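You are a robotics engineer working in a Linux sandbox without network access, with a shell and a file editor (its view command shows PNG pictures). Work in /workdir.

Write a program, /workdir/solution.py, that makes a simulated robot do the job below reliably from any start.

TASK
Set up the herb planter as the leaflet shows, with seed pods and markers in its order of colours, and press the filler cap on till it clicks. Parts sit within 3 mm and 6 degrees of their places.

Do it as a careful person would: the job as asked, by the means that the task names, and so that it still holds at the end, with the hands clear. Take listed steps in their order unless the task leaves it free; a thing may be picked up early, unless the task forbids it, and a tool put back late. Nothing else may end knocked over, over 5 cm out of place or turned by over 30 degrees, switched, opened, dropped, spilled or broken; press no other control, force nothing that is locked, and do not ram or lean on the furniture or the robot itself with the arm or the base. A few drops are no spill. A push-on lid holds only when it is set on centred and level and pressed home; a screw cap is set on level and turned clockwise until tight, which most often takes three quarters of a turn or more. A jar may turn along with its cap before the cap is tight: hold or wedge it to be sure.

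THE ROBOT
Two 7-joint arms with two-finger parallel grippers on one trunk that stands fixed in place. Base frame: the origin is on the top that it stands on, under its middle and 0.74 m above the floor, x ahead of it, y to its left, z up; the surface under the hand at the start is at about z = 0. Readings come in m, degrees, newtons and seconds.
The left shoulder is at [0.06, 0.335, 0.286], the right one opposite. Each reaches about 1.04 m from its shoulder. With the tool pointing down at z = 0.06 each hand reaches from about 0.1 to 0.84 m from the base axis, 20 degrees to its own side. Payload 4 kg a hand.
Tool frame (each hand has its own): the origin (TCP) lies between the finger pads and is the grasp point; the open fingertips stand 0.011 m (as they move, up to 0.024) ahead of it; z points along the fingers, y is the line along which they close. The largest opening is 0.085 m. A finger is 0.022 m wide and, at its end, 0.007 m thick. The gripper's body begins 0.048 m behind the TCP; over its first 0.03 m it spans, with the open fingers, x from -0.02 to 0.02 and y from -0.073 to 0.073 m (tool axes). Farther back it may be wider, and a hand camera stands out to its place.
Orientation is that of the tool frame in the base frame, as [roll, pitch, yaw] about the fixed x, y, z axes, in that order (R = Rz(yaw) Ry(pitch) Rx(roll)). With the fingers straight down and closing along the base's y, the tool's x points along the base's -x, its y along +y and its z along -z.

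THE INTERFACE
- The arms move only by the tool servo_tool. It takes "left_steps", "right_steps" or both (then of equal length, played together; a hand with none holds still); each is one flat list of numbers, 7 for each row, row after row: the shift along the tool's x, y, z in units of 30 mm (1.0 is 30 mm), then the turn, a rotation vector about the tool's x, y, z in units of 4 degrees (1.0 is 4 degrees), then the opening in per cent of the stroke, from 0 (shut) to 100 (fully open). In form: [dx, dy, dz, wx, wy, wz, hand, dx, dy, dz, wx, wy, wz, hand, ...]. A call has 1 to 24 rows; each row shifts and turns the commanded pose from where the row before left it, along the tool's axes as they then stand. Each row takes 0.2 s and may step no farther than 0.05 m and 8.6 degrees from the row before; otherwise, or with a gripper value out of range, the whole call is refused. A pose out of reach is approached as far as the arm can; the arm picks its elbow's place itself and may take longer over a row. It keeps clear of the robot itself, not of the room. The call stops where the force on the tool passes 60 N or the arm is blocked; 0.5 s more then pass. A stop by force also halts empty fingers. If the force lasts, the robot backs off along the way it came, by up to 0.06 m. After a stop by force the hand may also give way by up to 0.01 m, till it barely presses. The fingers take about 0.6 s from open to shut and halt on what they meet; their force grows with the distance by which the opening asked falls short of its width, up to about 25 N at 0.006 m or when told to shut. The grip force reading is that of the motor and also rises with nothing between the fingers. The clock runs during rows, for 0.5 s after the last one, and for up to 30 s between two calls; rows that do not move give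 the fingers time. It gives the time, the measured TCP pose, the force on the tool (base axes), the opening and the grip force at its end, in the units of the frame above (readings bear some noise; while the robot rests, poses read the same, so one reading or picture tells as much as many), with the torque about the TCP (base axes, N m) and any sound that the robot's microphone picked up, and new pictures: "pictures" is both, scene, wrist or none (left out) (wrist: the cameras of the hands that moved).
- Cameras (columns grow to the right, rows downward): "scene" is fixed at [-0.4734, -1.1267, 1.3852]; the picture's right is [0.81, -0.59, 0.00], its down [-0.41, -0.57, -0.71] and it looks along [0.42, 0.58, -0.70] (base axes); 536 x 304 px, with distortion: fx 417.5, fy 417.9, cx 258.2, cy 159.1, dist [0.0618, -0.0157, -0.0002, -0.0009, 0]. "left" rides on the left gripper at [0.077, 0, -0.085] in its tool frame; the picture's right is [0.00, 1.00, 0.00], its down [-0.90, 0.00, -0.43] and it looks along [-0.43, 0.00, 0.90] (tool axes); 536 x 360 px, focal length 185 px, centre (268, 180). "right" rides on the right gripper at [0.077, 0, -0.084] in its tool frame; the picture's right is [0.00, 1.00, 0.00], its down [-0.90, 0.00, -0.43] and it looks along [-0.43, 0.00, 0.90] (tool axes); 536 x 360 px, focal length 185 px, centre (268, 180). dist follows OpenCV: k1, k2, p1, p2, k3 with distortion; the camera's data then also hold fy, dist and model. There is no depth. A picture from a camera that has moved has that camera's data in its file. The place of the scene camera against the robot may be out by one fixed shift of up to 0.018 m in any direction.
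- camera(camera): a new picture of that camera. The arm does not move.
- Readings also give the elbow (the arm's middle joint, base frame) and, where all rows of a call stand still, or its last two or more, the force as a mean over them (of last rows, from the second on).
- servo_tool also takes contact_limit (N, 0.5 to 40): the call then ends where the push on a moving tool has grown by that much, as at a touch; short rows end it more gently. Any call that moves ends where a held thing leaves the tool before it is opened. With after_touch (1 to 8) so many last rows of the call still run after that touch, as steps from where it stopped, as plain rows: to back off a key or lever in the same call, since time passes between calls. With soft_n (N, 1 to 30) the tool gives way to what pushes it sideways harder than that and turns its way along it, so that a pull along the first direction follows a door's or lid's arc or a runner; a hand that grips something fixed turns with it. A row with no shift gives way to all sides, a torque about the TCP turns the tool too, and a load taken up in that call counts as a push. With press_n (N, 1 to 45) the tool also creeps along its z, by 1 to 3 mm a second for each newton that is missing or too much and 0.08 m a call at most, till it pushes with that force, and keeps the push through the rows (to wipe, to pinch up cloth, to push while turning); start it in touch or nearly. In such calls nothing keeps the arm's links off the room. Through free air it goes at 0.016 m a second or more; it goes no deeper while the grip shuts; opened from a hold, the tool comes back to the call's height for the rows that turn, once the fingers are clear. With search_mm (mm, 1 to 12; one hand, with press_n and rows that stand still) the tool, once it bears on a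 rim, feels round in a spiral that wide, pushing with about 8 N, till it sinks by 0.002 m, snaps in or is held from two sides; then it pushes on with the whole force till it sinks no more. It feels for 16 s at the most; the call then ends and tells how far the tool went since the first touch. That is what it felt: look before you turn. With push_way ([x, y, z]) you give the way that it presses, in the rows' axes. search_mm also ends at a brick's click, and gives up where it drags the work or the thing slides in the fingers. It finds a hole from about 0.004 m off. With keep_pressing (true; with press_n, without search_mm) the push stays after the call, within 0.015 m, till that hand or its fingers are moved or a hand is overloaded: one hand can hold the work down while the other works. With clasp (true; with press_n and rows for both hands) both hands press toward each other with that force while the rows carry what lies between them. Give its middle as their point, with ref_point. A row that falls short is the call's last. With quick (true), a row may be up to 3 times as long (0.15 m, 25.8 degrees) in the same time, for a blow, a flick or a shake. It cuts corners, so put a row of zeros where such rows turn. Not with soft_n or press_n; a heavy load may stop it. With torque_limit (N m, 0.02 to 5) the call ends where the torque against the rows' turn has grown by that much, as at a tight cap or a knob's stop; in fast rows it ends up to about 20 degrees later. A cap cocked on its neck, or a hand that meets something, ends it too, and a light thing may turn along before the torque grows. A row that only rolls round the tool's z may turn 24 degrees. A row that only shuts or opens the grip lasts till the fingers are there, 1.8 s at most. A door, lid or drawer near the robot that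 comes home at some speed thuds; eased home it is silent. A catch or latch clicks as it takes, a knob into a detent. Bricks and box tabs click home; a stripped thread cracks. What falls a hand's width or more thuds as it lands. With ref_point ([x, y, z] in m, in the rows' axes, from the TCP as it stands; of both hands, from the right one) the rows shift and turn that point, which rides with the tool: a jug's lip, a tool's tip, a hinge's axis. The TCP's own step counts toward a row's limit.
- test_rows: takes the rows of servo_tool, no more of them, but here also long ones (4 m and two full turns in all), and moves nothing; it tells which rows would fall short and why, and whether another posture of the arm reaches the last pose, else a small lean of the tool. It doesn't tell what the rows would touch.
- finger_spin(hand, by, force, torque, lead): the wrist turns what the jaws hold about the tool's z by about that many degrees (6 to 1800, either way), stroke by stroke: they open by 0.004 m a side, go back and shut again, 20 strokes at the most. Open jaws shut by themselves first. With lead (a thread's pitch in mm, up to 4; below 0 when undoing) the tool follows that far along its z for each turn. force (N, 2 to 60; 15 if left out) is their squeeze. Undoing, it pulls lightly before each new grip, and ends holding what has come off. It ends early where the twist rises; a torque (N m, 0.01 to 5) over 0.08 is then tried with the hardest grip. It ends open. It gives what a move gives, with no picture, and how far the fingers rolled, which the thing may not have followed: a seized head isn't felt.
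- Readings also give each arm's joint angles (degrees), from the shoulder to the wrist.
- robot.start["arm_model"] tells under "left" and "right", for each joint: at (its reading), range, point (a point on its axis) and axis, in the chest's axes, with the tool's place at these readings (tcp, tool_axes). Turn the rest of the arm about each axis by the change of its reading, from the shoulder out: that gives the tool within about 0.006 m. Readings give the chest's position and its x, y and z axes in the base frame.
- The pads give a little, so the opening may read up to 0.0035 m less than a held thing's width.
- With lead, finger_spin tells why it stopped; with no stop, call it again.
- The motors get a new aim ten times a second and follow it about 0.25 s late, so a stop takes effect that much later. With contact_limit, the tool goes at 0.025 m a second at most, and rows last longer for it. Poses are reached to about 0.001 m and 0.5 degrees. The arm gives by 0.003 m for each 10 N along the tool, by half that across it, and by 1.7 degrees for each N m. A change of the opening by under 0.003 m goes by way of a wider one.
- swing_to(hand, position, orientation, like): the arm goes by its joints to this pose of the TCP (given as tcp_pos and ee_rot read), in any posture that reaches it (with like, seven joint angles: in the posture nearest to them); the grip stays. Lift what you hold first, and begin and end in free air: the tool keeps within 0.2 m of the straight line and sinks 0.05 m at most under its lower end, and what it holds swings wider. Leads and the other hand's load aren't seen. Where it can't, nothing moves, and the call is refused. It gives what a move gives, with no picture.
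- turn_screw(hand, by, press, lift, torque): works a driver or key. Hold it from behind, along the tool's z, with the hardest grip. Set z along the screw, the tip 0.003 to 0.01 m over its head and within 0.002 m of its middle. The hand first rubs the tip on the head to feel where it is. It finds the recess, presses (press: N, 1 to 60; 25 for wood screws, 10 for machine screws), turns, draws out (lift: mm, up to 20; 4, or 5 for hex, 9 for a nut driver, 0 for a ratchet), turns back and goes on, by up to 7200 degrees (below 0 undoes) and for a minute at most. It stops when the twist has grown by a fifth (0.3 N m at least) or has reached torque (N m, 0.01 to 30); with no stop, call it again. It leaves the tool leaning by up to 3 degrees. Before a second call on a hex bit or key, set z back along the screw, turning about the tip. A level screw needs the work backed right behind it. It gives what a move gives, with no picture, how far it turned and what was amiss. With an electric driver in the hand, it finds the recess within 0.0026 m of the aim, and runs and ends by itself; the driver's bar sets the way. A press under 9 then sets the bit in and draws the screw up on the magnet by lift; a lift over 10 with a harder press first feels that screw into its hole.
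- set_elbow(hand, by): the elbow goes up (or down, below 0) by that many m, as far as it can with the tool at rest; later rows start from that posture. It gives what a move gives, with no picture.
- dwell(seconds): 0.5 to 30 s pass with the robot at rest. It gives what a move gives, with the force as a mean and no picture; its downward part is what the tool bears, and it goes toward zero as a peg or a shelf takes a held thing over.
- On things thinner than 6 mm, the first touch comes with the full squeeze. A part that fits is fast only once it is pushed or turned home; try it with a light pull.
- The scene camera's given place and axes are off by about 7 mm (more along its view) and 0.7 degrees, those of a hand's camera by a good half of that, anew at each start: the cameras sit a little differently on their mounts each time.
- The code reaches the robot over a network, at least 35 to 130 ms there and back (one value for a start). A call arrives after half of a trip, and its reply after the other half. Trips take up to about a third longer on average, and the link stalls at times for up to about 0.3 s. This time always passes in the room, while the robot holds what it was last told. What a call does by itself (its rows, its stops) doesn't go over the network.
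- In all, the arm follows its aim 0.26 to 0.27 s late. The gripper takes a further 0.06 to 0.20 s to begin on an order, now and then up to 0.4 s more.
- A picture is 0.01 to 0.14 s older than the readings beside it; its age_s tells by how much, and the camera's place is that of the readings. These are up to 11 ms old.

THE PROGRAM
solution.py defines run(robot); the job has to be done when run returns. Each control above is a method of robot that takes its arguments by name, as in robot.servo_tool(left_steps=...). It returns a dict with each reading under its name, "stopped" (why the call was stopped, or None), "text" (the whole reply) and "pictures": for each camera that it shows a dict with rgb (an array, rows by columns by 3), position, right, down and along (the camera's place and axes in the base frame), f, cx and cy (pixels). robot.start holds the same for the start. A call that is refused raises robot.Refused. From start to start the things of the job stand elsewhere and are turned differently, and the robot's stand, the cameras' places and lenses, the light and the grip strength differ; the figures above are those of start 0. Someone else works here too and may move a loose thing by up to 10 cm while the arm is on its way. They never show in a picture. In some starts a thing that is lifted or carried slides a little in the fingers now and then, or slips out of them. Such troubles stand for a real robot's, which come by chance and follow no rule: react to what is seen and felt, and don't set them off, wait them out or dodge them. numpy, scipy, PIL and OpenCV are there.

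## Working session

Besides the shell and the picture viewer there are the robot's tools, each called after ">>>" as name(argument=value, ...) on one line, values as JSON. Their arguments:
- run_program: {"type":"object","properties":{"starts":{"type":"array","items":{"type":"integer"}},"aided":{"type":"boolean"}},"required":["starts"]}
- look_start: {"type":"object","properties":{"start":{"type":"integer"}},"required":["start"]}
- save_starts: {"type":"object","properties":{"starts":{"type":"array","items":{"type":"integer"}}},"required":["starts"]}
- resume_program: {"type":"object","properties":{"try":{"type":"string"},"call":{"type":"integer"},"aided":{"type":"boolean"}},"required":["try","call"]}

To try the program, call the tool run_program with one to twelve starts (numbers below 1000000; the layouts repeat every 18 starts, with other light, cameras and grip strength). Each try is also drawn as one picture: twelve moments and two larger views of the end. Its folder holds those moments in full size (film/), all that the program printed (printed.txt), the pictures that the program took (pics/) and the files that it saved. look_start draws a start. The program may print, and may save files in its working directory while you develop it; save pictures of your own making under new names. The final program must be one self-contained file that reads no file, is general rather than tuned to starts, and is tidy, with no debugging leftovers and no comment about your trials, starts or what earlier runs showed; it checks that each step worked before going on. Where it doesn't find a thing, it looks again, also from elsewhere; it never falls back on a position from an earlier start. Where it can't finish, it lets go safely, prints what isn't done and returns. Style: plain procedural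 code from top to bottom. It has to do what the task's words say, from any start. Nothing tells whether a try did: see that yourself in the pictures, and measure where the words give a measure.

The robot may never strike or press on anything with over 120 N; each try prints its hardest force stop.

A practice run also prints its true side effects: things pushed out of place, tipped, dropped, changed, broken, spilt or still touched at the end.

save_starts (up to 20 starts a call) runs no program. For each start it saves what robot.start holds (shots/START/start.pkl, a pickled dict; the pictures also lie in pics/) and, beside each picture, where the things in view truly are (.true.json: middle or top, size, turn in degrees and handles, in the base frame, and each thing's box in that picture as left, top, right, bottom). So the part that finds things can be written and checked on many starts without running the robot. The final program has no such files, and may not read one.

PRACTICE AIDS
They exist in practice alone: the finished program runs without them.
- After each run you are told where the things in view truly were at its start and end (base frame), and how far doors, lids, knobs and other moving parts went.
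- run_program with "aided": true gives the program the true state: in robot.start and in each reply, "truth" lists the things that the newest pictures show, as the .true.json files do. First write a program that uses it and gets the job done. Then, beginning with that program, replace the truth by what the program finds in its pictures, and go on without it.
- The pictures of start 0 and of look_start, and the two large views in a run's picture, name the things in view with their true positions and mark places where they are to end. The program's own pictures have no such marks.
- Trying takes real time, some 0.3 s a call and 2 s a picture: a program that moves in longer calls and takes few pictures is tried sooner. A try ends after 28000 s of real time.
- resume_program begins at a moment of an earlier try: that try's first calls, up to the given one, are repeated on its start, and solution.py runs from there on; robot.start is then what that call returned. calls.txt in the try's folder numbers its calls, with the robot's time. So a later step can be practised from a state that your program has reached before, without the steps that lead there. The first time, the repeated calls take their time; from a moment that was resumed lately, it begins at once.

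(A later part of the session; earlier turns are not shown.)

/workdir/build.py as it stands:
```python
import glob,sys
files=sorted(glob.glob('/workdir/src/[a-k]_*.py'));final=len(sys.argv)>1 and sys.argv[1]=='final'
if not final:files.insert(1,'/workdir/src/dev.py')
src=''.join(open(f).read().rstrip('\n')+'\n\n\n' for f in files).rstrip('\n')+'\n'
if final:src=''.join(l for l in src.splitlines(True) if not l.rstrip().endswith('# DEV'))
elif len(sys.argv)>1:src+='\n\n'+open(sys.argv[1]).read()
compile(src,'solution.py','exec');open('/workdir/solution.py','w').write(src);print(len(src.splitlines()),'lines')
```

View /workdir/tmp/a.png

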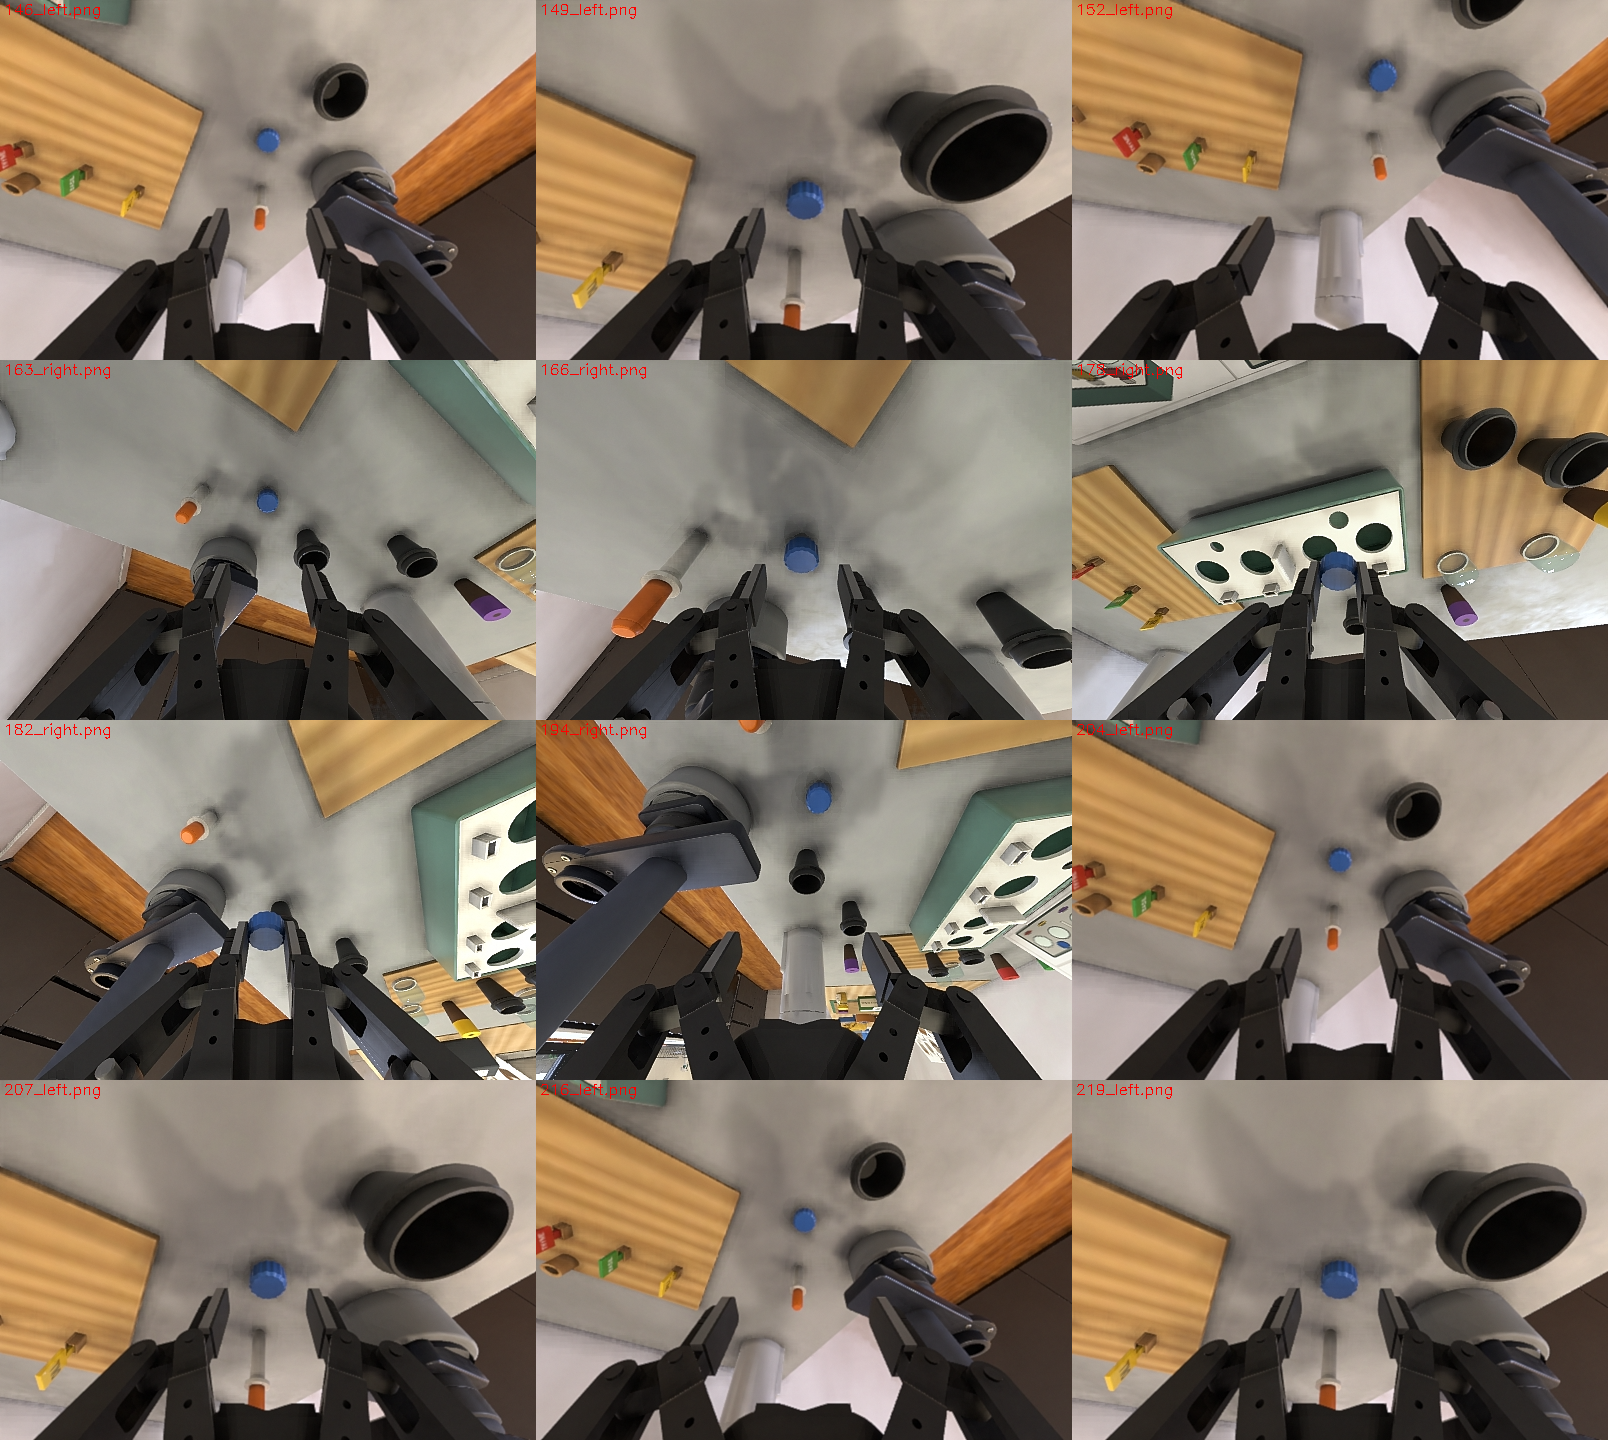

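```bash
cd /workdir && cat > ends.py <<'EOF'
"""Last hand picture that shows the cap and the gauge seat, for each try of a run."""
import sys,glob,json,cv2,numpy as np
run=sys.argv[1];ims=[]
for d in sorted(glob.glob(f'runs/{run}_start*'),key=lambda d:int(d.split('start')[1])):
    k=int(d.split('start')[1]);im=cv2.imread(sorted(glob.glob(d+'/film/*.png'))[-1])
    hsv=cv2.cvtColor(im,cv2.COLOR_BGR2HSV);m=((hsv[...,0]>95)&(hsv[...,0]<120)&(hsv[...,1]>110)).astype(np.float32)
    g=((hsv[...,0]>40)&(hsv[...,0]<90)&(hsv[...,1]>25)&(hsv[...,2]<130)).astype(np.float32)
    y,x=np.unravel_index(cv2.blur(g,(91,51)).argmax(),g.shape)
    c=cv2.copyMakeBorder(im,80,80,80,80,0)[y+80-62:y+80+38,x+80-70:x+80+70]
    c=cv2.resize(c,None,fx=2.8,fy=2.8,interpolation=cv2.INTER_CUBIC);cv2.putText(c,str(k),(3,16),0,0.6,(0,0,255),2);ims.append(c)
ims+=[np.zeros_like(ims[0])]*(-len(ims)%4)
cv2.imwrite('tmp/a.png',np.vstack([np.hstack(ims[i:i+4]) for i in range(0,len(ims),4)]))
EOF
python ends.py 020
```

```text
(no output)
```

View /workdir/tmp/a.png

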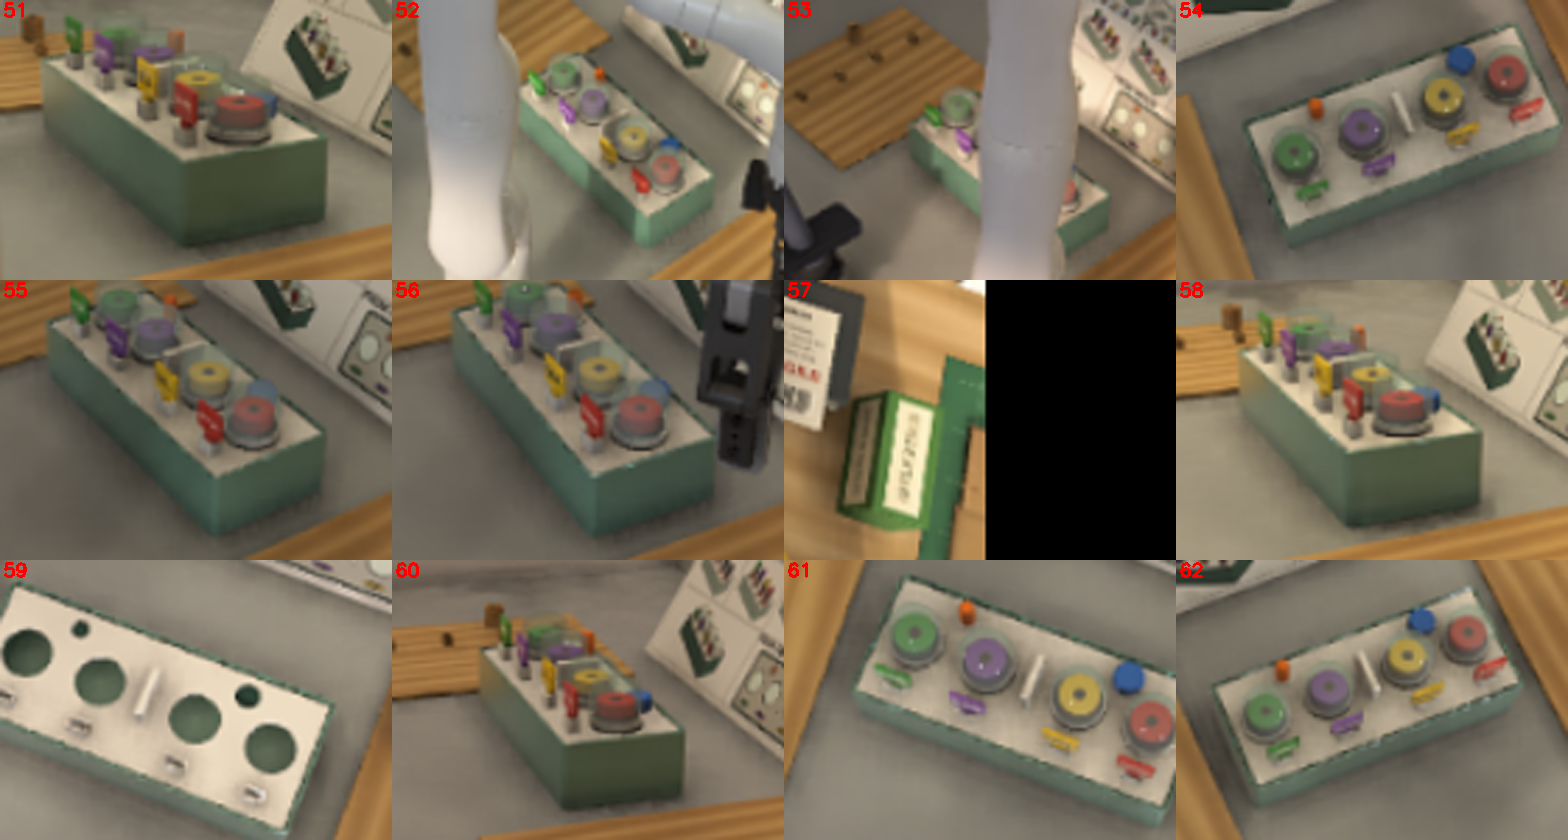

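```bash
cd /workdir && cat > ends2.py <<'EOF'
"""For each try of a run, the late hand picture that shows cap and gauge best."""
import sys,glob,json,cv2,numpy as np
run=sys.argv[1];ims=[];only=[int(a) for a in sys.argv[2:]]
for d in sorted(glob.glob(f'runs/{run}_start*'),key=lambda d:int(d.split('start')[1])):
    k=int(d.split('start')[1])
    if only and k not in only:continue
    fs=sorted(glob.glob(d+'/pics/*_[lr]*.png'),key=lambda f:int(f.split('/')[-1].split('_')[0]))[-4:];best=None
    for n,f in enumerate(fs):
        im=cv2.imread(f);h=cv2.cvtColor(im,cv2.COLOR_BGR2HSV)
        b=((h[...,0]>98)&(h[...,0]<120)&(h[...,1]>120)&(h[...,2]>70)).sum();o=((h[...,0]>6)&(h[...,0]<13)&(h[...,1]>175)&(h[...,2]>150)).sum()
        s=min(b,150)*min(o+1,60)+n
        if best is None or s>best[0]:best=(s,im,f)
    im=best[1][::-1,::-1].copy();cv2.putText(im,f"{k} {best[2].split('/')[-1]}",(3,16),0,0.6,(0,0,255),2);ims.append(im)
c=min(3,len(ims));ims+=[np.zeros_like(ims[0])]*(-len(ims)%c)
cv2.imwrite('tmp/a.png',np.vstack([np.hstack(ims[i:i+c]) for i in range(0,len(ims),c)]))
EOF
python ends2.py 020 53 57; cp solution.py tmp/solution_020_final.py; cp -r src tmp/src_020; python build.py
```

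```text
2099 lines
```

View /workdir/tmp/a.png

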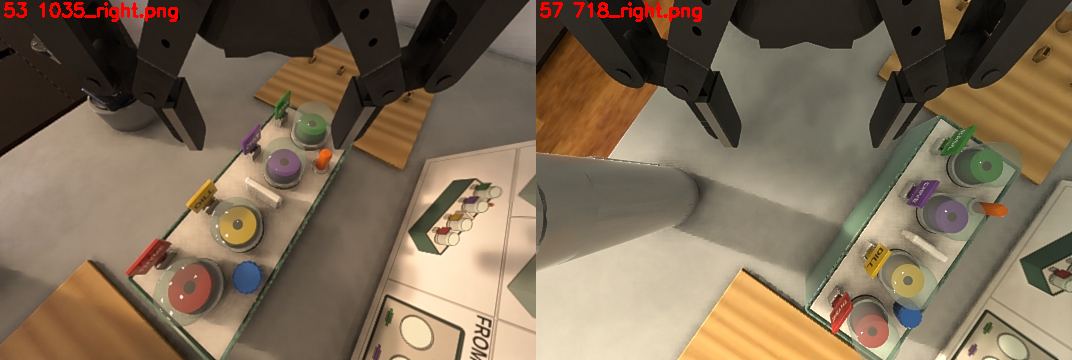

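>>> run_program(starts=[59,63,64,65,66,67,68,69,70,71,72,77], aided=true)

```text
start 59: the program ran to its end; ended at 695 s after 391 calls; force stops 0; side effects: none; picture: runs/021_start59/film.png
truly, at the start (base frame, m): planter deck middle [0.367, 0.075, 0.025], turned 0.0 degrees; pod cup middle [0.173, -0.218, 0.03], turned 110.0 degrees; basil seed pod middle [0.65, -0.457, 0.034], turned 151.0 degrees; sprouting dome middle [0.25, -0.4, 0.028], turned -105.0 degrees; basil marker middle [0.332, 0.171, 0.03], turned -90.0 degrees; pod cup middle [0.108, -0.086, 0.03], turned -140.0 degrees; chive seed pod middle [0.172, -0.402, 0.034], turned -138.0 degrees; sprouting dome middle [0.493, -0.576, 0.028], turned 25.0 degrees; chive marker middle [0.472, 0.171, 0.03], turned -90.0 degrees; pod cup middle [0.444, -0.389, 0.038], turned 47.0 degrees; dill seed pod middle [0.332, -0.545, 0.042], turned -80.0 degrees; sprouting dome middle [0.513, -0.699, 0.02], turned 109.0 degrees; dill marker middle [0.262, 0.171, 0.03], turned -90.0 degrees; pod cup middle [0.403, -0.476, 0.038], turned -37.0 degrees; thyme seed pod middle [0.601, -0.53, 0.034], turned -56.0 degrees; sprouting dome middle [0.25, -0.528, 0.028], turned -89.0 degrees
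truly, at the end (base frame, m): planter deck middle [0.367, -0.172, 0.077], turned -90.0 degrees; pod cup middle [0.173, -0.218, 0.03], turned 110.0 degrees; basil seed pod middle [0.65, -0.457, 0.034], turned 151.0 degrees; sprouting dome middle [0.25, -0.4, 0.028], turned -105.0 degrees; basil marker middle [0.332, 0.171, 0.03], turned -90.0 degrees; pod cup middle [0.108, -0.086, 0.03], turned -140.0 degrees; chive seed pod middle [0.172, -0.402, 0.034], turned -138.0 degrees; sprouting dome middle [0.493, -0.576, 0.028], turned 25.0 degrees; chive marker middle [0.472, 0.171, 0.03], turned -90.0 degrees; pod cup middle [0.444, -0.389, 0.038], turned 47.0 degrees; dill seed pod middle [0.332, -0.545, 0.042], turned -80.0 degrees; sprouting dome middle [0.513, -0.699, 0.02], turned 109.0 degrees; dill marker middle [0.262, 0.171, 0.03], turned -90.0 degrees; pod cup middle [0.403, -0.476, 0.038], turned -37.0 degrees; thyme seed pod middle [0.601, -0.53, 0.034], turned -56.0 degrees; sprouting dome middle [0.25, -0.528, 0.028], turned -89.0 degrees

start 63: the program ran to its end; ended at 1196 s after 750 calls; force stops 0; side effects: none; picture: runs/021_start63/film.png
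truly, at the start (base frame, m): planter deck middle [0.367, 0.125, 0.025], turned 0.0 degrees; pod cup middle [0.311, -0.309, 0.038], turned -99.0 degrees; basil seed pod middle [0.681, -0.467, 0.034], turned -174.0 degrees; sprouting dome middle [0.224, -0.222, 0.02], turned -143.0 degrees; basil marker middle [0.332, 0.221, 0.03], turned -90.0 degrees; pod cup middle [0.501, -0.587, 0.02], turned -175.0 degrees; chive seed pod middle [0.475, -0.169, 0.034], turned 21.0 degrees; sprouting dome middle [0.663, -0.383, 0.02], turned 20.0 degrees; chive marker middle [0.472, 0.221, 0.03], turned -90.0 degrees; pod cup middle [0.187, -0.085, 0.03], turned 111.0 degrees; dill seed pod middle [0.42, -0.6, 0.034], turned -5.0 degrees; sprouting dome middle [0.268, -0.612, 0.02], turned 23.0 degrees; dill marker middle [0.262, 0.221, 0.03], turned -90.0 degrees; pod cup middle [0.404, -0.476, 0.038], turned -160.0 degrees; thyme seed pod middle [0.166, -0.34, 0.034], turned -47.0 degrees; sprouting dome middle [0.167, -0.612, 0.02], turned 86.0 degrees
truly, at the end (base frame, m): planter deck middle [0.367, -0.121, 0.077], turned -90.0 degrees; pod cup middle [0.372, -0.229, 0.049], turned -114.0 degrees; basil seed pod middle [0.371, -0.012, 0.056], turned 37.0 degrees; sprouting dome middle [0.371, -0.013, 0.088], turned 157.0 degrees; basil marker middle [0.327, -0.014, 0.087], turned -90.0 degrees; pod cup middle [0.371, -0.163, 0.049], turned 60.0 degrees; chive seed pod middle [0.372, -0.078, 0.056], turned -53.0 degrees; sprouting dome middle [0.372, -0.23, 0.088], turned 155.0 degrees; chive marker middle [0.327, -0.079, 0.087], turned -90.0 degrees; pod cup middle [0.371, -0.013, 0.049], turned 127.0 degrees; dill seed pod middle [0.372, -0.162, 0.056], turned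 -36.0 degrees; sprouting dome middle [0.372, -0.078, 0.088], turned 174.0 degrees; dill marker middle [0.328, -0.162, 0.087], turned -90.0 degrees; pod cup middle [0.372, -0.079, 0.049], turned -70.0 degrees; thyme seed pod middle [0.373, -0.23, 0.056], turned 28.0 degrees; sprouting dome middle [0.371, -0.162, 0.088], turned -62.0 degrees

start 64: the program ran to its end; ended at 1468 s after 879 calls; force stops 0; side effects: none; picture: runs/021_start64/film.png
truly, at the start (base frame, m): planter deck middle [0.33, 0.451, 0.025], turned -177.0 degrees; pod cup middle [0.171, 0.035, 0.02], turned 129.0 degrees; basil seed pod middle [0.183, 0.197, 0.034], turned 159.0 degrees; sprouting dome middle [0.236, -0.215, 0.025], turned 73.0 degrees; basil marker middle [0.332, 0.571, 0.03], turned -90.0 degrees; pod cup middle [0.624, -0.038, 0.03], turned 103.0 degrees; chive seed pod middle [0.221, -0.049, 0.042], turned -81.0 degrees; sprouting dome middle [0.476, -0.182, 0.028], turned -106.0 degrees; chive marker middle [0.472, 0.571, 0.03], turned -90.0 degrees; pod cup middle [0.332, 0.041, 0.038], turned -13.0 degrees; dill seed pod middle [0.353, -0.074, 0.042], turned -112.0 degrees; sprouting dome middle [0.486, 0.092, 0.02], turned 167.0 degrees; dill marker middle [0.262, 0.571, 0.03], turned -90.0 degrees; pod cup middle [0.107, -0.008, 0.03], turned 36.0 degrees; thyme seed pod middle [0.215, 0.127, 0.034], turned 28.0 degrees; sprouting dome middle [0.439, -0.285, 0.02], turned 67.0 degrees
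truly, at the end (base frame, m): planter deck middle [0.366, 0.229, 0.077], turned -90.0 degrees; pod cup middle [0.371, 0.337, 0.049], turned 43.0 degrees; basil seed pod middle [0.371, 0.338, 0.056], turned 66.0 degrees; sprouting dome middle [0.371, 0.337, 0.088], turned -17.0 degrees; basil marker middle [0.326, 0.336, 0.087], turned -90.0 degrees; pod cup middle [0.37, 0.271, 0.049], turned 150.0 degrees; chive seed pod middle [0.371, 0.272, 0.056], turned 145.0 degrees; sprouting dome middle [0.371, 0.12, 0.088], turned -61.0 degrees; chive marker middle [0.326, 0.272, 0.087], turned -90.0 degrees; pod cup middle [0.369, 0.185, 0.049], turned -135.0 degrees; dill seed pod middle [0.369, 0.186, 0.056], turned -129.0 degrees; sprouting dome middle [0.369, 0.186, 0.088], turned 166.0 degrees; dill marker middle [0.326, 0.187, 0.087], turned -90.0 degrees; pod cup middle [0.371, 0.12, 0.049], turned 51.0 degrees; thyme seed pod middle [0.371, 0.12, 0.056], turned 64.0 degrees; sprouting dome middle [0.371, 0.271, 0.088], turned -24.0 degrees

start 65: the program ran to its end; ended at 1474 s after 858 calls; force stops 0; side effects: none; picture: runs/021_start65/film.png
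truly, at the start (base frame, m): planter deck middle [0.367, 0.075, 0.025], turned 0.0 degrees; pod cup middle [0.162, -0.148, 0.03], turned 133.0 degrees; basil seed pod middle [0.382, -0.728, 0.034], turned -164.0 degrees; sprouting dome middle [0.609, -0.56, 0.02], turned -172.0 degrees; basil marker middle [0.332, 0.171, 0.03], turned -90.0 degrees; chive seed pod middle [0.497, -0.54, 0.042], turned -72.0 degrees; sprouting dome middle [0.34, -0.511, 0.028], turned -45.0 degrees; chive marker middle [0.472, 0.171, 0.03], turned -90.0 degrees; pod cup middle [0.458, -0.401, 0.038], turned 169.0 degrees; dill seed pod middle [0.442, -0.69, 0.034], turned -66.0 degrees; sprouting dome middle [0.494, -0.473, 0.028], turned 169.0 degrees; dill marker middle [0.262, 0.171, 0.03], turned -90.0 degrees; pod cup middle [0.486, -0.249, 0.03], turned -134.0 degrees; thyme seed pod middle [0.229, -0.291, 0.034], turned 32.0 degrees; sprouting dome middle [0.595, -0.444, 0.02], turned 12.0 degrees; thyme marker middle [0.402, 0.171, 0.03], turned -90.0 degrees
truly, at the end (base frame, m): planter deck middle [0.368, -0.171, 0.077], turned -90.0 degrees; pod cup middle [0.372, -0.129, 0.049], turned -151.0 degrees; basil seed pod middle [0.372, -0.063, 0.056], turned 18.0 degrees; sprouting dome middle [0.372, -0.063, 0.088], turned 142.0 degrees; basil marker middle [0.328, -0.064, 0.087], turned 90.0 degrees; pod cup middle [0.372, -0.279, 0.049], turned 172.0 degrees; chive seed pod middle [0.372, -0.129, 0.056], turned 24.0 degrees; sprouting dome middle [0.372, -0.129, 0.088], turned 45.0 degrees; chive marker middle [0.328, -0.129, 0.087], turned -90.0 degrees; pod cup middle [0.372, -0.063, 0.049], turned -79.0 degrees; dill seed pod middle [0.371, -0.213, 0.056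], turned 39.0 degrees; sprouting dome middle [0.372, -0.213, 0.088], turned -63.0 degrees; dill marker middle [0.327, -0.213, 0.087], turned -90.0 degrees; pod cup middle [0.372, -0.213, 0.049], turned -30.0 degrees; thyme seed pod middle [0.372, -0.279, 0.056], turned 106.0 degrees; sprouting dome middle [0.373, -0.279, 0.088], turned 102.0 degrees

start 66: the program ran to its end; ended at 1334 s after 801 calls; force stops 0; side effects: none; picture: runs/021_start66/film.png
truly, at the start (base frame, m): planter deck middle [0.367, 0.075, 0.025], turned 0.0 degrees; pod cup middle [0.183, -0.242, 0.03], turned -44.0 degrees; basil seed pod middle [0.259, -0.301, 0.034], turned 101.0 degrees; sprouting dome middle [0.238, -0.392, 0.028], turned 131.0 degrees; basil marker middle [0.332, 0.171, 0.03], turned -90.0 degrees; pod cup middle [0.446, -0.404, 0.038], turned 13.0 degrees; chive seed pod middle [0.172, -0.52, 0.016], turned 91.0 degrees; sprouting dome middle [0.337, -0.653, 0.02], turned -89.0 degrees; chive marker middle [0.472, 0.171, 0.03], turned -90.0 degrees; pod cup middle [0.363, -0.521, 0.038], turned 160.0 degrees; dill seed pod middle [0.559, -0.434, 0.016], turned 89.0 degrees; sprouting dome middle [0.475, -0.568, 0.028], turned 102.0 degrees; dill marker middle [0.262, 0.171, 0.03], turned -90.0 degrees; pod cup middle [0.645, -0.54, 0.03], turned -163.0 degrees; thyme seed pod middle [0.594, -0.466, 0.034], turned 106.0 degrees; sprouting dome middle [0.214, -0.647, 0.02], turned -11.0 degrees
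truly, at the end (base frame, m): planter deck middle [0.366, -0.172, 0.077], turned -90.0 degrees; pod cup middle [0.371, -0.28, 0.049], turned 16.0 degrees; basil seed pod middle [0.369, -0.063, 0.056], turned -138.0 degrees; sprouting dome middle [0.37, -0.129, 0.088], turned -169.0 degrees; basil marker middle [0.326, -0.065, 0.087], turned -90.0 degrees; pod cup middle [0.37, -0.064, 0.049], turned 149.0 degrees; chive seed pod middle [0.371, -0.13, 0.056], turned 12.0 degrees; sprouting dome middle [0.37, -0.064, 0.088], turned 106.0 degrees; chive marker middle [0.326, -0.13, 0.087], turned -90.0 degrees; pod cup middle [0.37, -0.13, 0.049], turned 159.0 degrees; dill seed pod middle [0.371, -0.214, 0.056], turned 179.0 degrees; sprouting dome middle [0.371, -0.28, 0.088], turned -47.0 degrees; dill marker middle [0.327, -0.214, 0.087], turned -90.0 degrees; pod cup middle [0.37, -0.214, 0.049], turned -58.0 degrees; thyme seed pod middle [0.371, -0.28, 0.056], turned 31.0 degrees; sprouting dome middle [0.37, -0.215, 0.088], turned 140.0 degrees

start 67: the program ran to its end; ended at 1245 s after 737 calls; force stops 0; side effects: none; picture: runs/021_start67/film.png
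truly, at the start (base frame, m): planter deck middle [0.304, 0.241, 0.025], turned 3.0 degrees; basil seed pod middle [0.122, -0.455, 0.034], turned 152.0 degrees; sprouting dome middle [0.544, -0.483, 0.02], turned -12.0 degrees; basil marker middle [0.264, 0.335, 0.03], turned -87.0 degrees; pod cup middle [0.441, -0.212, 0.038], turned -108.0 degrees; chive seed pod middle [0.201, -0.057, 0.034], turned -156.0 degrees; sprouting dome middle [0.225, -0.32, 0.028], turned 93.0 degrees; chive marker middle [0.403, 0.343, 0.03], turned -87.0 degrees; pod cup middle [0.273, -0.221, 0.038], turned -161.0 degrees; dill seed pod middle [0.191, -0.53, 0.034], turned -1.0 degrees; sprouting dome middle [0.226, -0.398, 0.028], turned -75.0 degrees; dill marker middle [0.194, 0.331, 0.03], turned -87.0 degrees; pod cup middle [0.159, -0.146, 0.03], turned -31.0 degrees; thyme seed pod middle [0.436, -0.405, 0.042], turned -65.0 degrees; sprouting dome middle [0.612, -0.37, 0.02], turned -162.0 degrees; thyme marker middle [0.333, 0.339, 0.03], turned -87.0 degrees
truly, at the end (base frame, m): planter deck middle [0.318, -0.022, 0.077], turned -90.0 degrees; pod cup middle [0.321, -0.064, 0.049], turned -68.0 degrees; basil seed pod middle [0.321, 0.086, 0.056], turned -177.0 degrees; sprouting dome middle [0.321, 0.086, 0.088], turned -101.0 degrees; basil marker middle [0.278, 0.085, 0.087], turned -90.0 degrees; pod cup middle [0.321, 0.086, 0.049], turned -138.0 degrees; chive seed pod middle [0.322, 0.019, 0.056], turned -51.0 degrees; sprouting dome middle [0.322, 0.02, 0.088], turned -87.0 degrees; chive marker middle [0.278, 0.02, 0.087], turned -90.0 degrees; pod cup middle [0.322, -0.13, 0.049], turned 109.0 degrees; dill seed pod middle [0.321, -0.064, 0.056],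 turned 58.0 degrees; sprouting dome middle [0.322, -0.064, 0.088], turned -75.0 degrees; dill marker middle [0.278, -0.064, 0.087], turned -90.0 degrees; pod cup middle [0.322, 0.02, 0.049], turned 74.0 degrees; thyme seed pod middle [0.323, -0.13, 0.056], turned -20.0 degrees; sprouting dome middle [0.323, -0.131, 0.088], turned -57.0 degrees

start 68: the program ran to its end; ended at 1283 s after 774 calls; force stops 0; side effects: none; picture: runs/021_start68/film.png
truly, at the start (base frame, m): planter deck middle [0.365, 0.308, 0.025], turned 1.0 degrees; pod cup middle [0.277, -0.446, 0.03], turned 110.0 degrees; basil seed pod middle [0.081, -0.156, 0.034], turned -112.0 degrees; sprouting dome middle [0.21, -0.334, 0.026], turned 149.0 degrees; basil marker middle [0.329, 0.404, 0.03], turned -89.0 degrees; pod cup middle [0.148, 0.022, 0.03], turned 50.0 degrees; chive seed pod middle [0.427, -0.457, 0.034], turned 125.0 degrees; sprouting dome middle [0.573, -0.489, 0.02], turned 137.0 degrees; chive marker middle [0.469, 0.405, 0.03], turned -89.0 degrees; pod cup middle [0.622, -0.256, 0.03], turned 67.0 degrees; sprouting dome middle [0.241, -0.152, 0.028], turned 93.0 degrees; dill marker middle [0.259, 0.403, 0.03], turned -89.0 degrees; pod cup middle [0.24, 0.018, 0.03], turned -12.0 degrees; thyme seed pod middle [0.242, -0.058, 0.034], turned 3.0 degrees; sprouting dome middle [0.546, -0.345, 0.024], turned 130.0 degrees; thyme marker middle [0.399, 0.404, 0.03], turned -89.0 degrees
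truly, at the end (base frame, m): planter deck middle [0.368, 0.028, 0.077], turned -90.0 degrees; pod cup middle [0.371, -0.079, 0.049], turned -175.0 degrees; basil seed pod middle [0.372, 0.136, 0.056], turned 23.0 degrees; sprouting dome middle [0.37, -0.014, 0.088], turned 166.0 degrees; basil marker middle [0.328, 0.136, 0.087], turned -90.0 degrees; pod cup middle [0.371, -0.014, 0.049], turned -26.0 degrees; chive seed pod middle [0.371, 0.071, 0.056], turned 79.0 degrees; sprouting dome middle [0.371, 0.136, 0.088], turned -73.0 degrees; chive marker middle [0.328, 0.071, 0.087], turned -90.0 degrees; pod cup middle [0.372, 0.136, 0.049], turned 172.0 degrees; dill seed pod middle [0.372, -0.013, 0.056], turned -43.0 degrees; sprouting dome middle [0.372, -0.078, 0.088], turned 109.0 degrees; dill marker middle [0.327, -0.013, 0.087], turned -89.0 degrees; pod cup middle [0.372, 0.07, 0.049], turned -42.0 degrees; thyme seed pod middle [0.37, -0.079, 0.056], turned 93.0 degrees; sprouting dome middle [0.372, 0.07, 0.088], turned 177.0 degrees

start 69: the program ran to its end; ended at 1283 s after 764 calls; force stops 0; side effects: none; picture: runs/021_start69/film.png
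truly, at the start (base frame, m): planter deck middle [0.285, 0.139, 0.025], turned -7.0 degrees; pod cup middle [0.128, -0.064, 0.03], turned -131.0 degrees; basil seed pod middle [0.144, -0.581, 0.034], turned -159.0 degrees; sprouting dome middle [0.513, -0.44, 0.02], turned 78.0 degrees; basil marker middle [0.262, 0.239, 0.03], turned -97.0 degrees; pod cup middle [0.442, -0.036, 0.03], turned 69.0 degrees; chive seed pod middle [0.151, -0.188, 0.034], turned -33.0 degrees; sprouting dome middle [0.157, -0.364, 0.026], turned 79.0 degrees; chive marker middle [0.401, 0.222, 0.03], turned -97.0 degrees; pod cup middle [0.256, -0.461, 0.038], turned -38.0 degrees; dill seed pod middle [0.271, -0.53, 0.042], turned -100.0 degrees; sprouting dome middle [0.388, -0.574, 0.024], turned -36.0 degrees; dill marker middle [0.193, 0.248, 0.03], turned -97.0 degrees; pod cup middle [0.209, -0.267, 0.03], turned -98.0 degrees; thyme seed pod middle [0.427, -0.194, 0.034], turned 158.0 degrees; sprouting dome middle [0.426, -0.471, 0.028], turned -166.0 degrees
truly, at the end (base frame, m): planter deck middle [0.317, -0.122, 0.077], turned -90.0 degrees; pod cup middle [0.321, -0.08, 0.049], turned -147.0 degrees; basil seed pod middle [0.321, -0.014, 0.056], turned 111.0 degrees; sprouting dome middle [0.321, -0.014, 0.088], turned 151.0 degrees; basil marker middle [0.276, -0.014, 0.087], turned -90.0 degrees; pod cup middle [0.321, -0.013, 0.049], turned 85.0 degrees; chive seed pod middle [0.32, -0.08, 0.056], turned -78.0 degrees; sprouting dome middle [0.32, -0.08, 0.088], turned 18.0 degrees; chive marker middle [0.277, -0.08, 0.087], turned -90.0 degrees; pod cup middle [0.319, -0.23, 0.049], turned 82.0 degrees; dill seed pod middle [0.32, -0.164, 0.056], turned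 79.0 degrees; sprouting dome middle [0.321, -0.23, 0.088], turned -67.0 degrees; dill marker middle [0.277, -0.165, 0.087], turned -90.0 degrees; thyme seed pod middle [0.318, -0.23, 0.056], turned -169.0 degrees; sprouting dome middle [0.32, -0.164, 0.088], turned 29.0 degrees; thyme marker middle [0.277, -0.23, 0.087], turned -90.0 degrees

start 70: the program ran to its end; ended at 1146 s after 737 calls; force stops 0; side effects: none; picture: runs/021_start70/film.png
truly, at the start (base frame, m): planter deck middle [0.367, 0.075, 0.025], turned 0.0 degrees; pod cup middle [0.231, -0.097, 0.03], turned -95.0 degrees; basil seed pod middle [0.341, -0.39, 0.042], turned 147.0 degrees; sprouting dome middle [0.602, -0.613, 0.02], turned 104.0 degrees; basil marker middle [0.332, 0.171, 0.03], turned -90.0 degrees; pod cup middle [0.163, -0.178, 0.03], turned 12.0 degrees; chive seed pod middle [0.094, -0.461, 0.034], turned -122.0 degrees; sprouting dome middle [0.341, -0.617, 0.025], turned -100.0 degrees; chive marker middle [0.472, 0.171, 0.03], turned -90.0 degrees; pod cup middle [0.264, -0.324, 0.03], turned -81.0 degrees; dill seed pod middle [0.198, -0.294, 0.034], turned 97.0 degrees; sprouting dome middle [0.312, -0.489, 0.028], turned 42.0 degrees; dill marker middle [0.262, 0.171, 0.03], turned -90.0 degrees; pod cup middle [0.487, -0.21, 0.03], turned -97.0 degrees; thyme seed pod middle [0.491, -0.12, 0.034], turned -25.0 degrees; sprouting dome middle [0.596, -0.454, 0.02], turned 117.0 degrees
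truly, at the end (base frame, m): planter deck middle [0.367, -0.172, 0.077], turned -90.0 degrees; pod cup middle [0.371, -0.064, 0.049], turned -1.0 degrees; basil seed pod middle [0.372, -0.064, 0.056], turned 145.0 degrees; sprouting dome middle [0.371, -0.064, 0.088], turned 90.0 degrees; basil marker middle [0.326, -0.063, 0.087], turned -90.0 degrees; pod cup middle [0.37, -0.214, 0.049], turned 13.0 degrees; chive seed pod middle [0.371, -0.131, 0.056], turned -121.0 degrees; sprouting dome middle [0.37, -0.213, 0.088], turned 125.0 degrees; chive marker middle [0.327, -0.131, 0.087], turned -90.0 degrees; pod cup middle [0.371, -0.279, 0.049], turned -81.0 degrees; dill seed pod middle [0.37, -0.213, 0.056], turned 143.0 degrees; sprouting dome middle [0.37, -0.13, 0.088], turned 102.0 degrees; dill marker middle [0.327, -0.215, 0.087], turned -90.0 degrees; pod cup middle [0.371, -0.13, 0.049], turned -171.0 degrees; thyme seed pod middle [0.372, -0.279, 0.056], turned -10.0 degrees; sprouting dome middle [0.37, -0.279, 0.088], turned -120.0 degrees

start 71: the program ran to its end; ended at 1252 s after 716 calls; force stops 0; side effects: none; picture: runs/021_start71/film.png
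truly, at the start (base frame, m): planter deck middle [0.333, 0.198, 0.025], turned -178.0 degrees; pod cup middle [0.145, -0.122, 0.03], turned -162.0 degrees; basil seed pod middle [0.298, -0.338, 0.042], turned 104.0 degrees; sprouting dome middle [0.258, -0.554, 0.02], turned 132.0 degrees; basil marker middle [0.282, 0.321, 0.03], turned -90.0 degrees; pod cup middle [0.091, -0.223, 0.03], turned -39.0 degrees; sprouting dome middle [0.431, -0.377, 0.028], turned -140.0 degrees; chive marker middle [0.422, 0.321, 0.03], turned -90.0 degrees; pod cup middle [0.345, -0.543, 0.03], turned 31.0 degrees; dill seed pod middle [0.174, -0.41, 0.042], turned 97.0 degrees; sprouting dome middle [0.457, -0.526, 0.02], turned 169.0 degrees; dill marker middle [0.212, 0.321, 0.03], turned -90.0 degrees; pod cup middle [0.435, 0.033, 0.03], turned 111.0 degrees; thyme seed pod middle [0.009, -0.204, 0.034], turned 32.0 degrees; sprouting dome middle [0.444, -0.103, 0.02], turned 21.0 degrees; thyme marker middle [0.352, 0.321, 0.03], turned -90.0 degrees
truly, at the end (base frame, m): planter deck middle [0.317, -0.023, 0.077], turned -90.0 degrees; pod cup middle [0.321, 0.019, 0.049], turned 108.0 degrees; basil seed pod middle [0.32, 0.086, 0.056], turned 104.0 degrees; sprouting dome middle [0.321, 0.019, 0.088], turned -138.0 degrees; basil marker middle [0.276, 0.086, 0.087], turned -90.0 degrees; pod cup middle [0.321, -0.065, 0.049], turned -174.0 degrees; chive seed pod middle [0.322, 0.019, 0.056], turned -16.0 degrees; sprouting dome middle [0.32, -0.065, 0.088], turned -33.0 degrees; chive marker middle [0.276, 0.019, 0.087], turned -90.0 degrees; pod cup middle [0.32, 0.086, 0.049], turned 91.0 degrees; dill seed pod middle [0.321, -0.065, 0.056], turned 67.0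 degrees; sprouting dome middle [0.32, -0.131, 0.088], turned 49.0 degrees; dill marker middle [0.277, -0.065, 0.087], turned -92.0 degrees; pod cup middle [0.321, -0.13, 0.049], turned 79.0 degrees; thyme seed pod middle [0.32, -0.13, 0.056], turned -15.0 degrees; sprouting dome middle [0.32, 0.085, 0.088], turned -173.0 degrees

start 72: the program ran to its end; ended at 1364 s after 734 calls; force stops 0; side effects: none; picture: runs/021_start72/film.png
truly, at the start (base frame, m): planter deck middle [0.302, 0.226, 0.025], turned -1.0 degrees; pod cup middle [0.108, -0.499, 0.03], turned 29.0 degrees; basil seed pod middle [0.333, -0.338, 0.042], turned 68.0 degrees; sprouting dome middle [0.241, -0.445, 0.028], turned -80.0 degrees; basil marker middle [0.269, 0.323, 0.03], turned -91.0 degrees; pod cup middle [0.046, -0.214, 0.03], turned -127.0 degrees; chive seed pod middle [0.281, -0.21, 0.042], turned 79.0 degrees; sprouting dome middle [0.545, -0.317, 0.02], turned -100.0 degrees; chive marker middle [0.409, 0.32, 0.03], turned -91.0 degrees; pod cup middle [0.149, 0.023, 0.03], turned -122.0 degrees; sprouting dome middle [0.504, -0.511, 0.02], turned -29.0 degrees; dill marker middle [0.199, 0.324, 0.03], turned -91.0 degrees; pod cup middle [0.327, -0.27, 0.038], turned -96.0 degrees; thyme seed pod middle [0.432, -0.135, 0.034], turned -42.0 degrees; sprouting dome middle [0.405, -0.265, 0.028], turned -116.0 degrees; thyme marker middle [0.339, 0.321, 0.03], turned -91.0 degrees
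truly, at the end (base frame, m): planter deck middle [0.317, -0.023, 0.077], turned -90.0 degrees; pod cup middle [0.321, 0.019, 0.049], turned -91.0 degrees; basil seed pod middle [0.322, 0.084, 0.056], turned -56.0 degrees; sprouting dome middle [0.32, -0.131, 0.088], turned -111.0 degrees; basil marker middle [0.276, 0.084, 0.087], turned -90.0 degrees; chive seed pod middle [0.321, 0.019, 0.056], turned 79.0 degrees; sprouting dome middle [0.321, 0.085, 0.088], turned -176.0 degrees; pod cup middle [0.321, 0.085, 0.049], turned -108.0 degrees; dill seed pod middle [0.32, -0.065, 0.056], turned 62.0 degrees; sprouting dome middle [0.517, -0.824, 0.024], turned 126.0 degrees; dill marker middle [0.277, -0.065, 0.087], turned -90.0 degrees; thyme seed pod middle [0.321, -0.132, 0.056], turned -103.0 degrees; sprouting dome middle [0.322, -0.064, 0.088], turned 0.0 degrees; thyme marker middle [0.276, -0.132, 0.087], turned -90.0 degrees; float gauge middle [0.356, 0.053, 0.056], turned 0.0 degrees; filler cap middle [0.355, -0.098, 0.07], turned 180.0 degrees

start 77: the program ran to its end; ended at 1260 s after 730 calls; force stops 0; side effects: none; picture: runs/021_start77/film.png
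truly, at the start (base frame, m): planter deck middle [0.367, 0.075, 0.025], turned 0.0 degrees; pod cup middle [0.173, -0.218, 0.03], turned 110.0 degrees; basil seed pod middle [0.65, -0.457, 0.034], turned 151.0 degrees; sprouting dome middle [0.25, -0.4, 0.028], turned -105.0 degrees; basil marker middle [0.332, 0.171, 0.03], turned -90.0 degrees; pod cup middle [0.108, -0.086, 0.03], turned -140.0 degrees; chive seed pod middle [0.172, -0.402, 0.034], turned -138.0 degrees; sprouting dome middle [0.493, -0.576, 0.028], turned 25.0 degrees; chive marker middle [0.472, 0.171, 0.03], turned -90.0 degrees; pod cup middle [0.444, -0.389, 0.038], turned 47.0 degrees; dill seed pod middle [0.332, -0.545, 0.042], turned -80.0 degrees; sprouting dome middle [0.513, -0.699, 0.02], turned 109.0 degrees; dill marker middle [0.262, 0.171, 0.03], turned -90.0 degrees; pod cup middle [0.403, -0.476, 0.038], turned -37.0 degrees; thyme seed pod middle [0.601, -0.53, 0.034], turned -56.0 degrees; sprouting dome middle [0.25, -0.528, 0.028], turned -89.0 degrees
truly, at the end (base frame, m): planter deck middle [0.367, -0.173, 0.077], turned -90.0 degrees; pod cup middle [0.37, -0.28, 0.049], turned -176.0 degrees; basil seed pod middle [0.369, -0.064, 0.056], turned 91.0 degrees; sprouting dome middle [0.37, -0.131, 0.088], turned -45.0 degrees; basil marker middle [0.326, -0.065, 0.087], turned -90.0 degrees; pod cup middle [0.37, -0.064, 0.049], turned -141.0 degrees; chive seed pod middle [0.372, -0.13, 0.056], turned -168.0 degrees; sprouting dome middle [0.371, -0.28, 0.088], turned -139.0 degrees; chive marker middle [0.327, -0.13, 0.087], turned -90.0 degrees; pod cup middle [0.371, -0.13, 0.049], turned 1.0 degrees; dill seed pod middle [0.37, -0.213, 0.056], turned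 -96.0 degrees; sprouting dome middle [0.37, -0.064, 0.088], turned -85.0 degrees; dill marker middle [0.327, -0.214, 0.087], turned -90.0 degrees; pod cup middle [0.37, -0.214, 0.049], turned -84.0 degrees; thyme seed pod middle [0.37, -0.28, 0.056], turned 124.0 degrees; sprouting dome middle [0.37, -0.214, 0.088], turned 91.0 degrees
```

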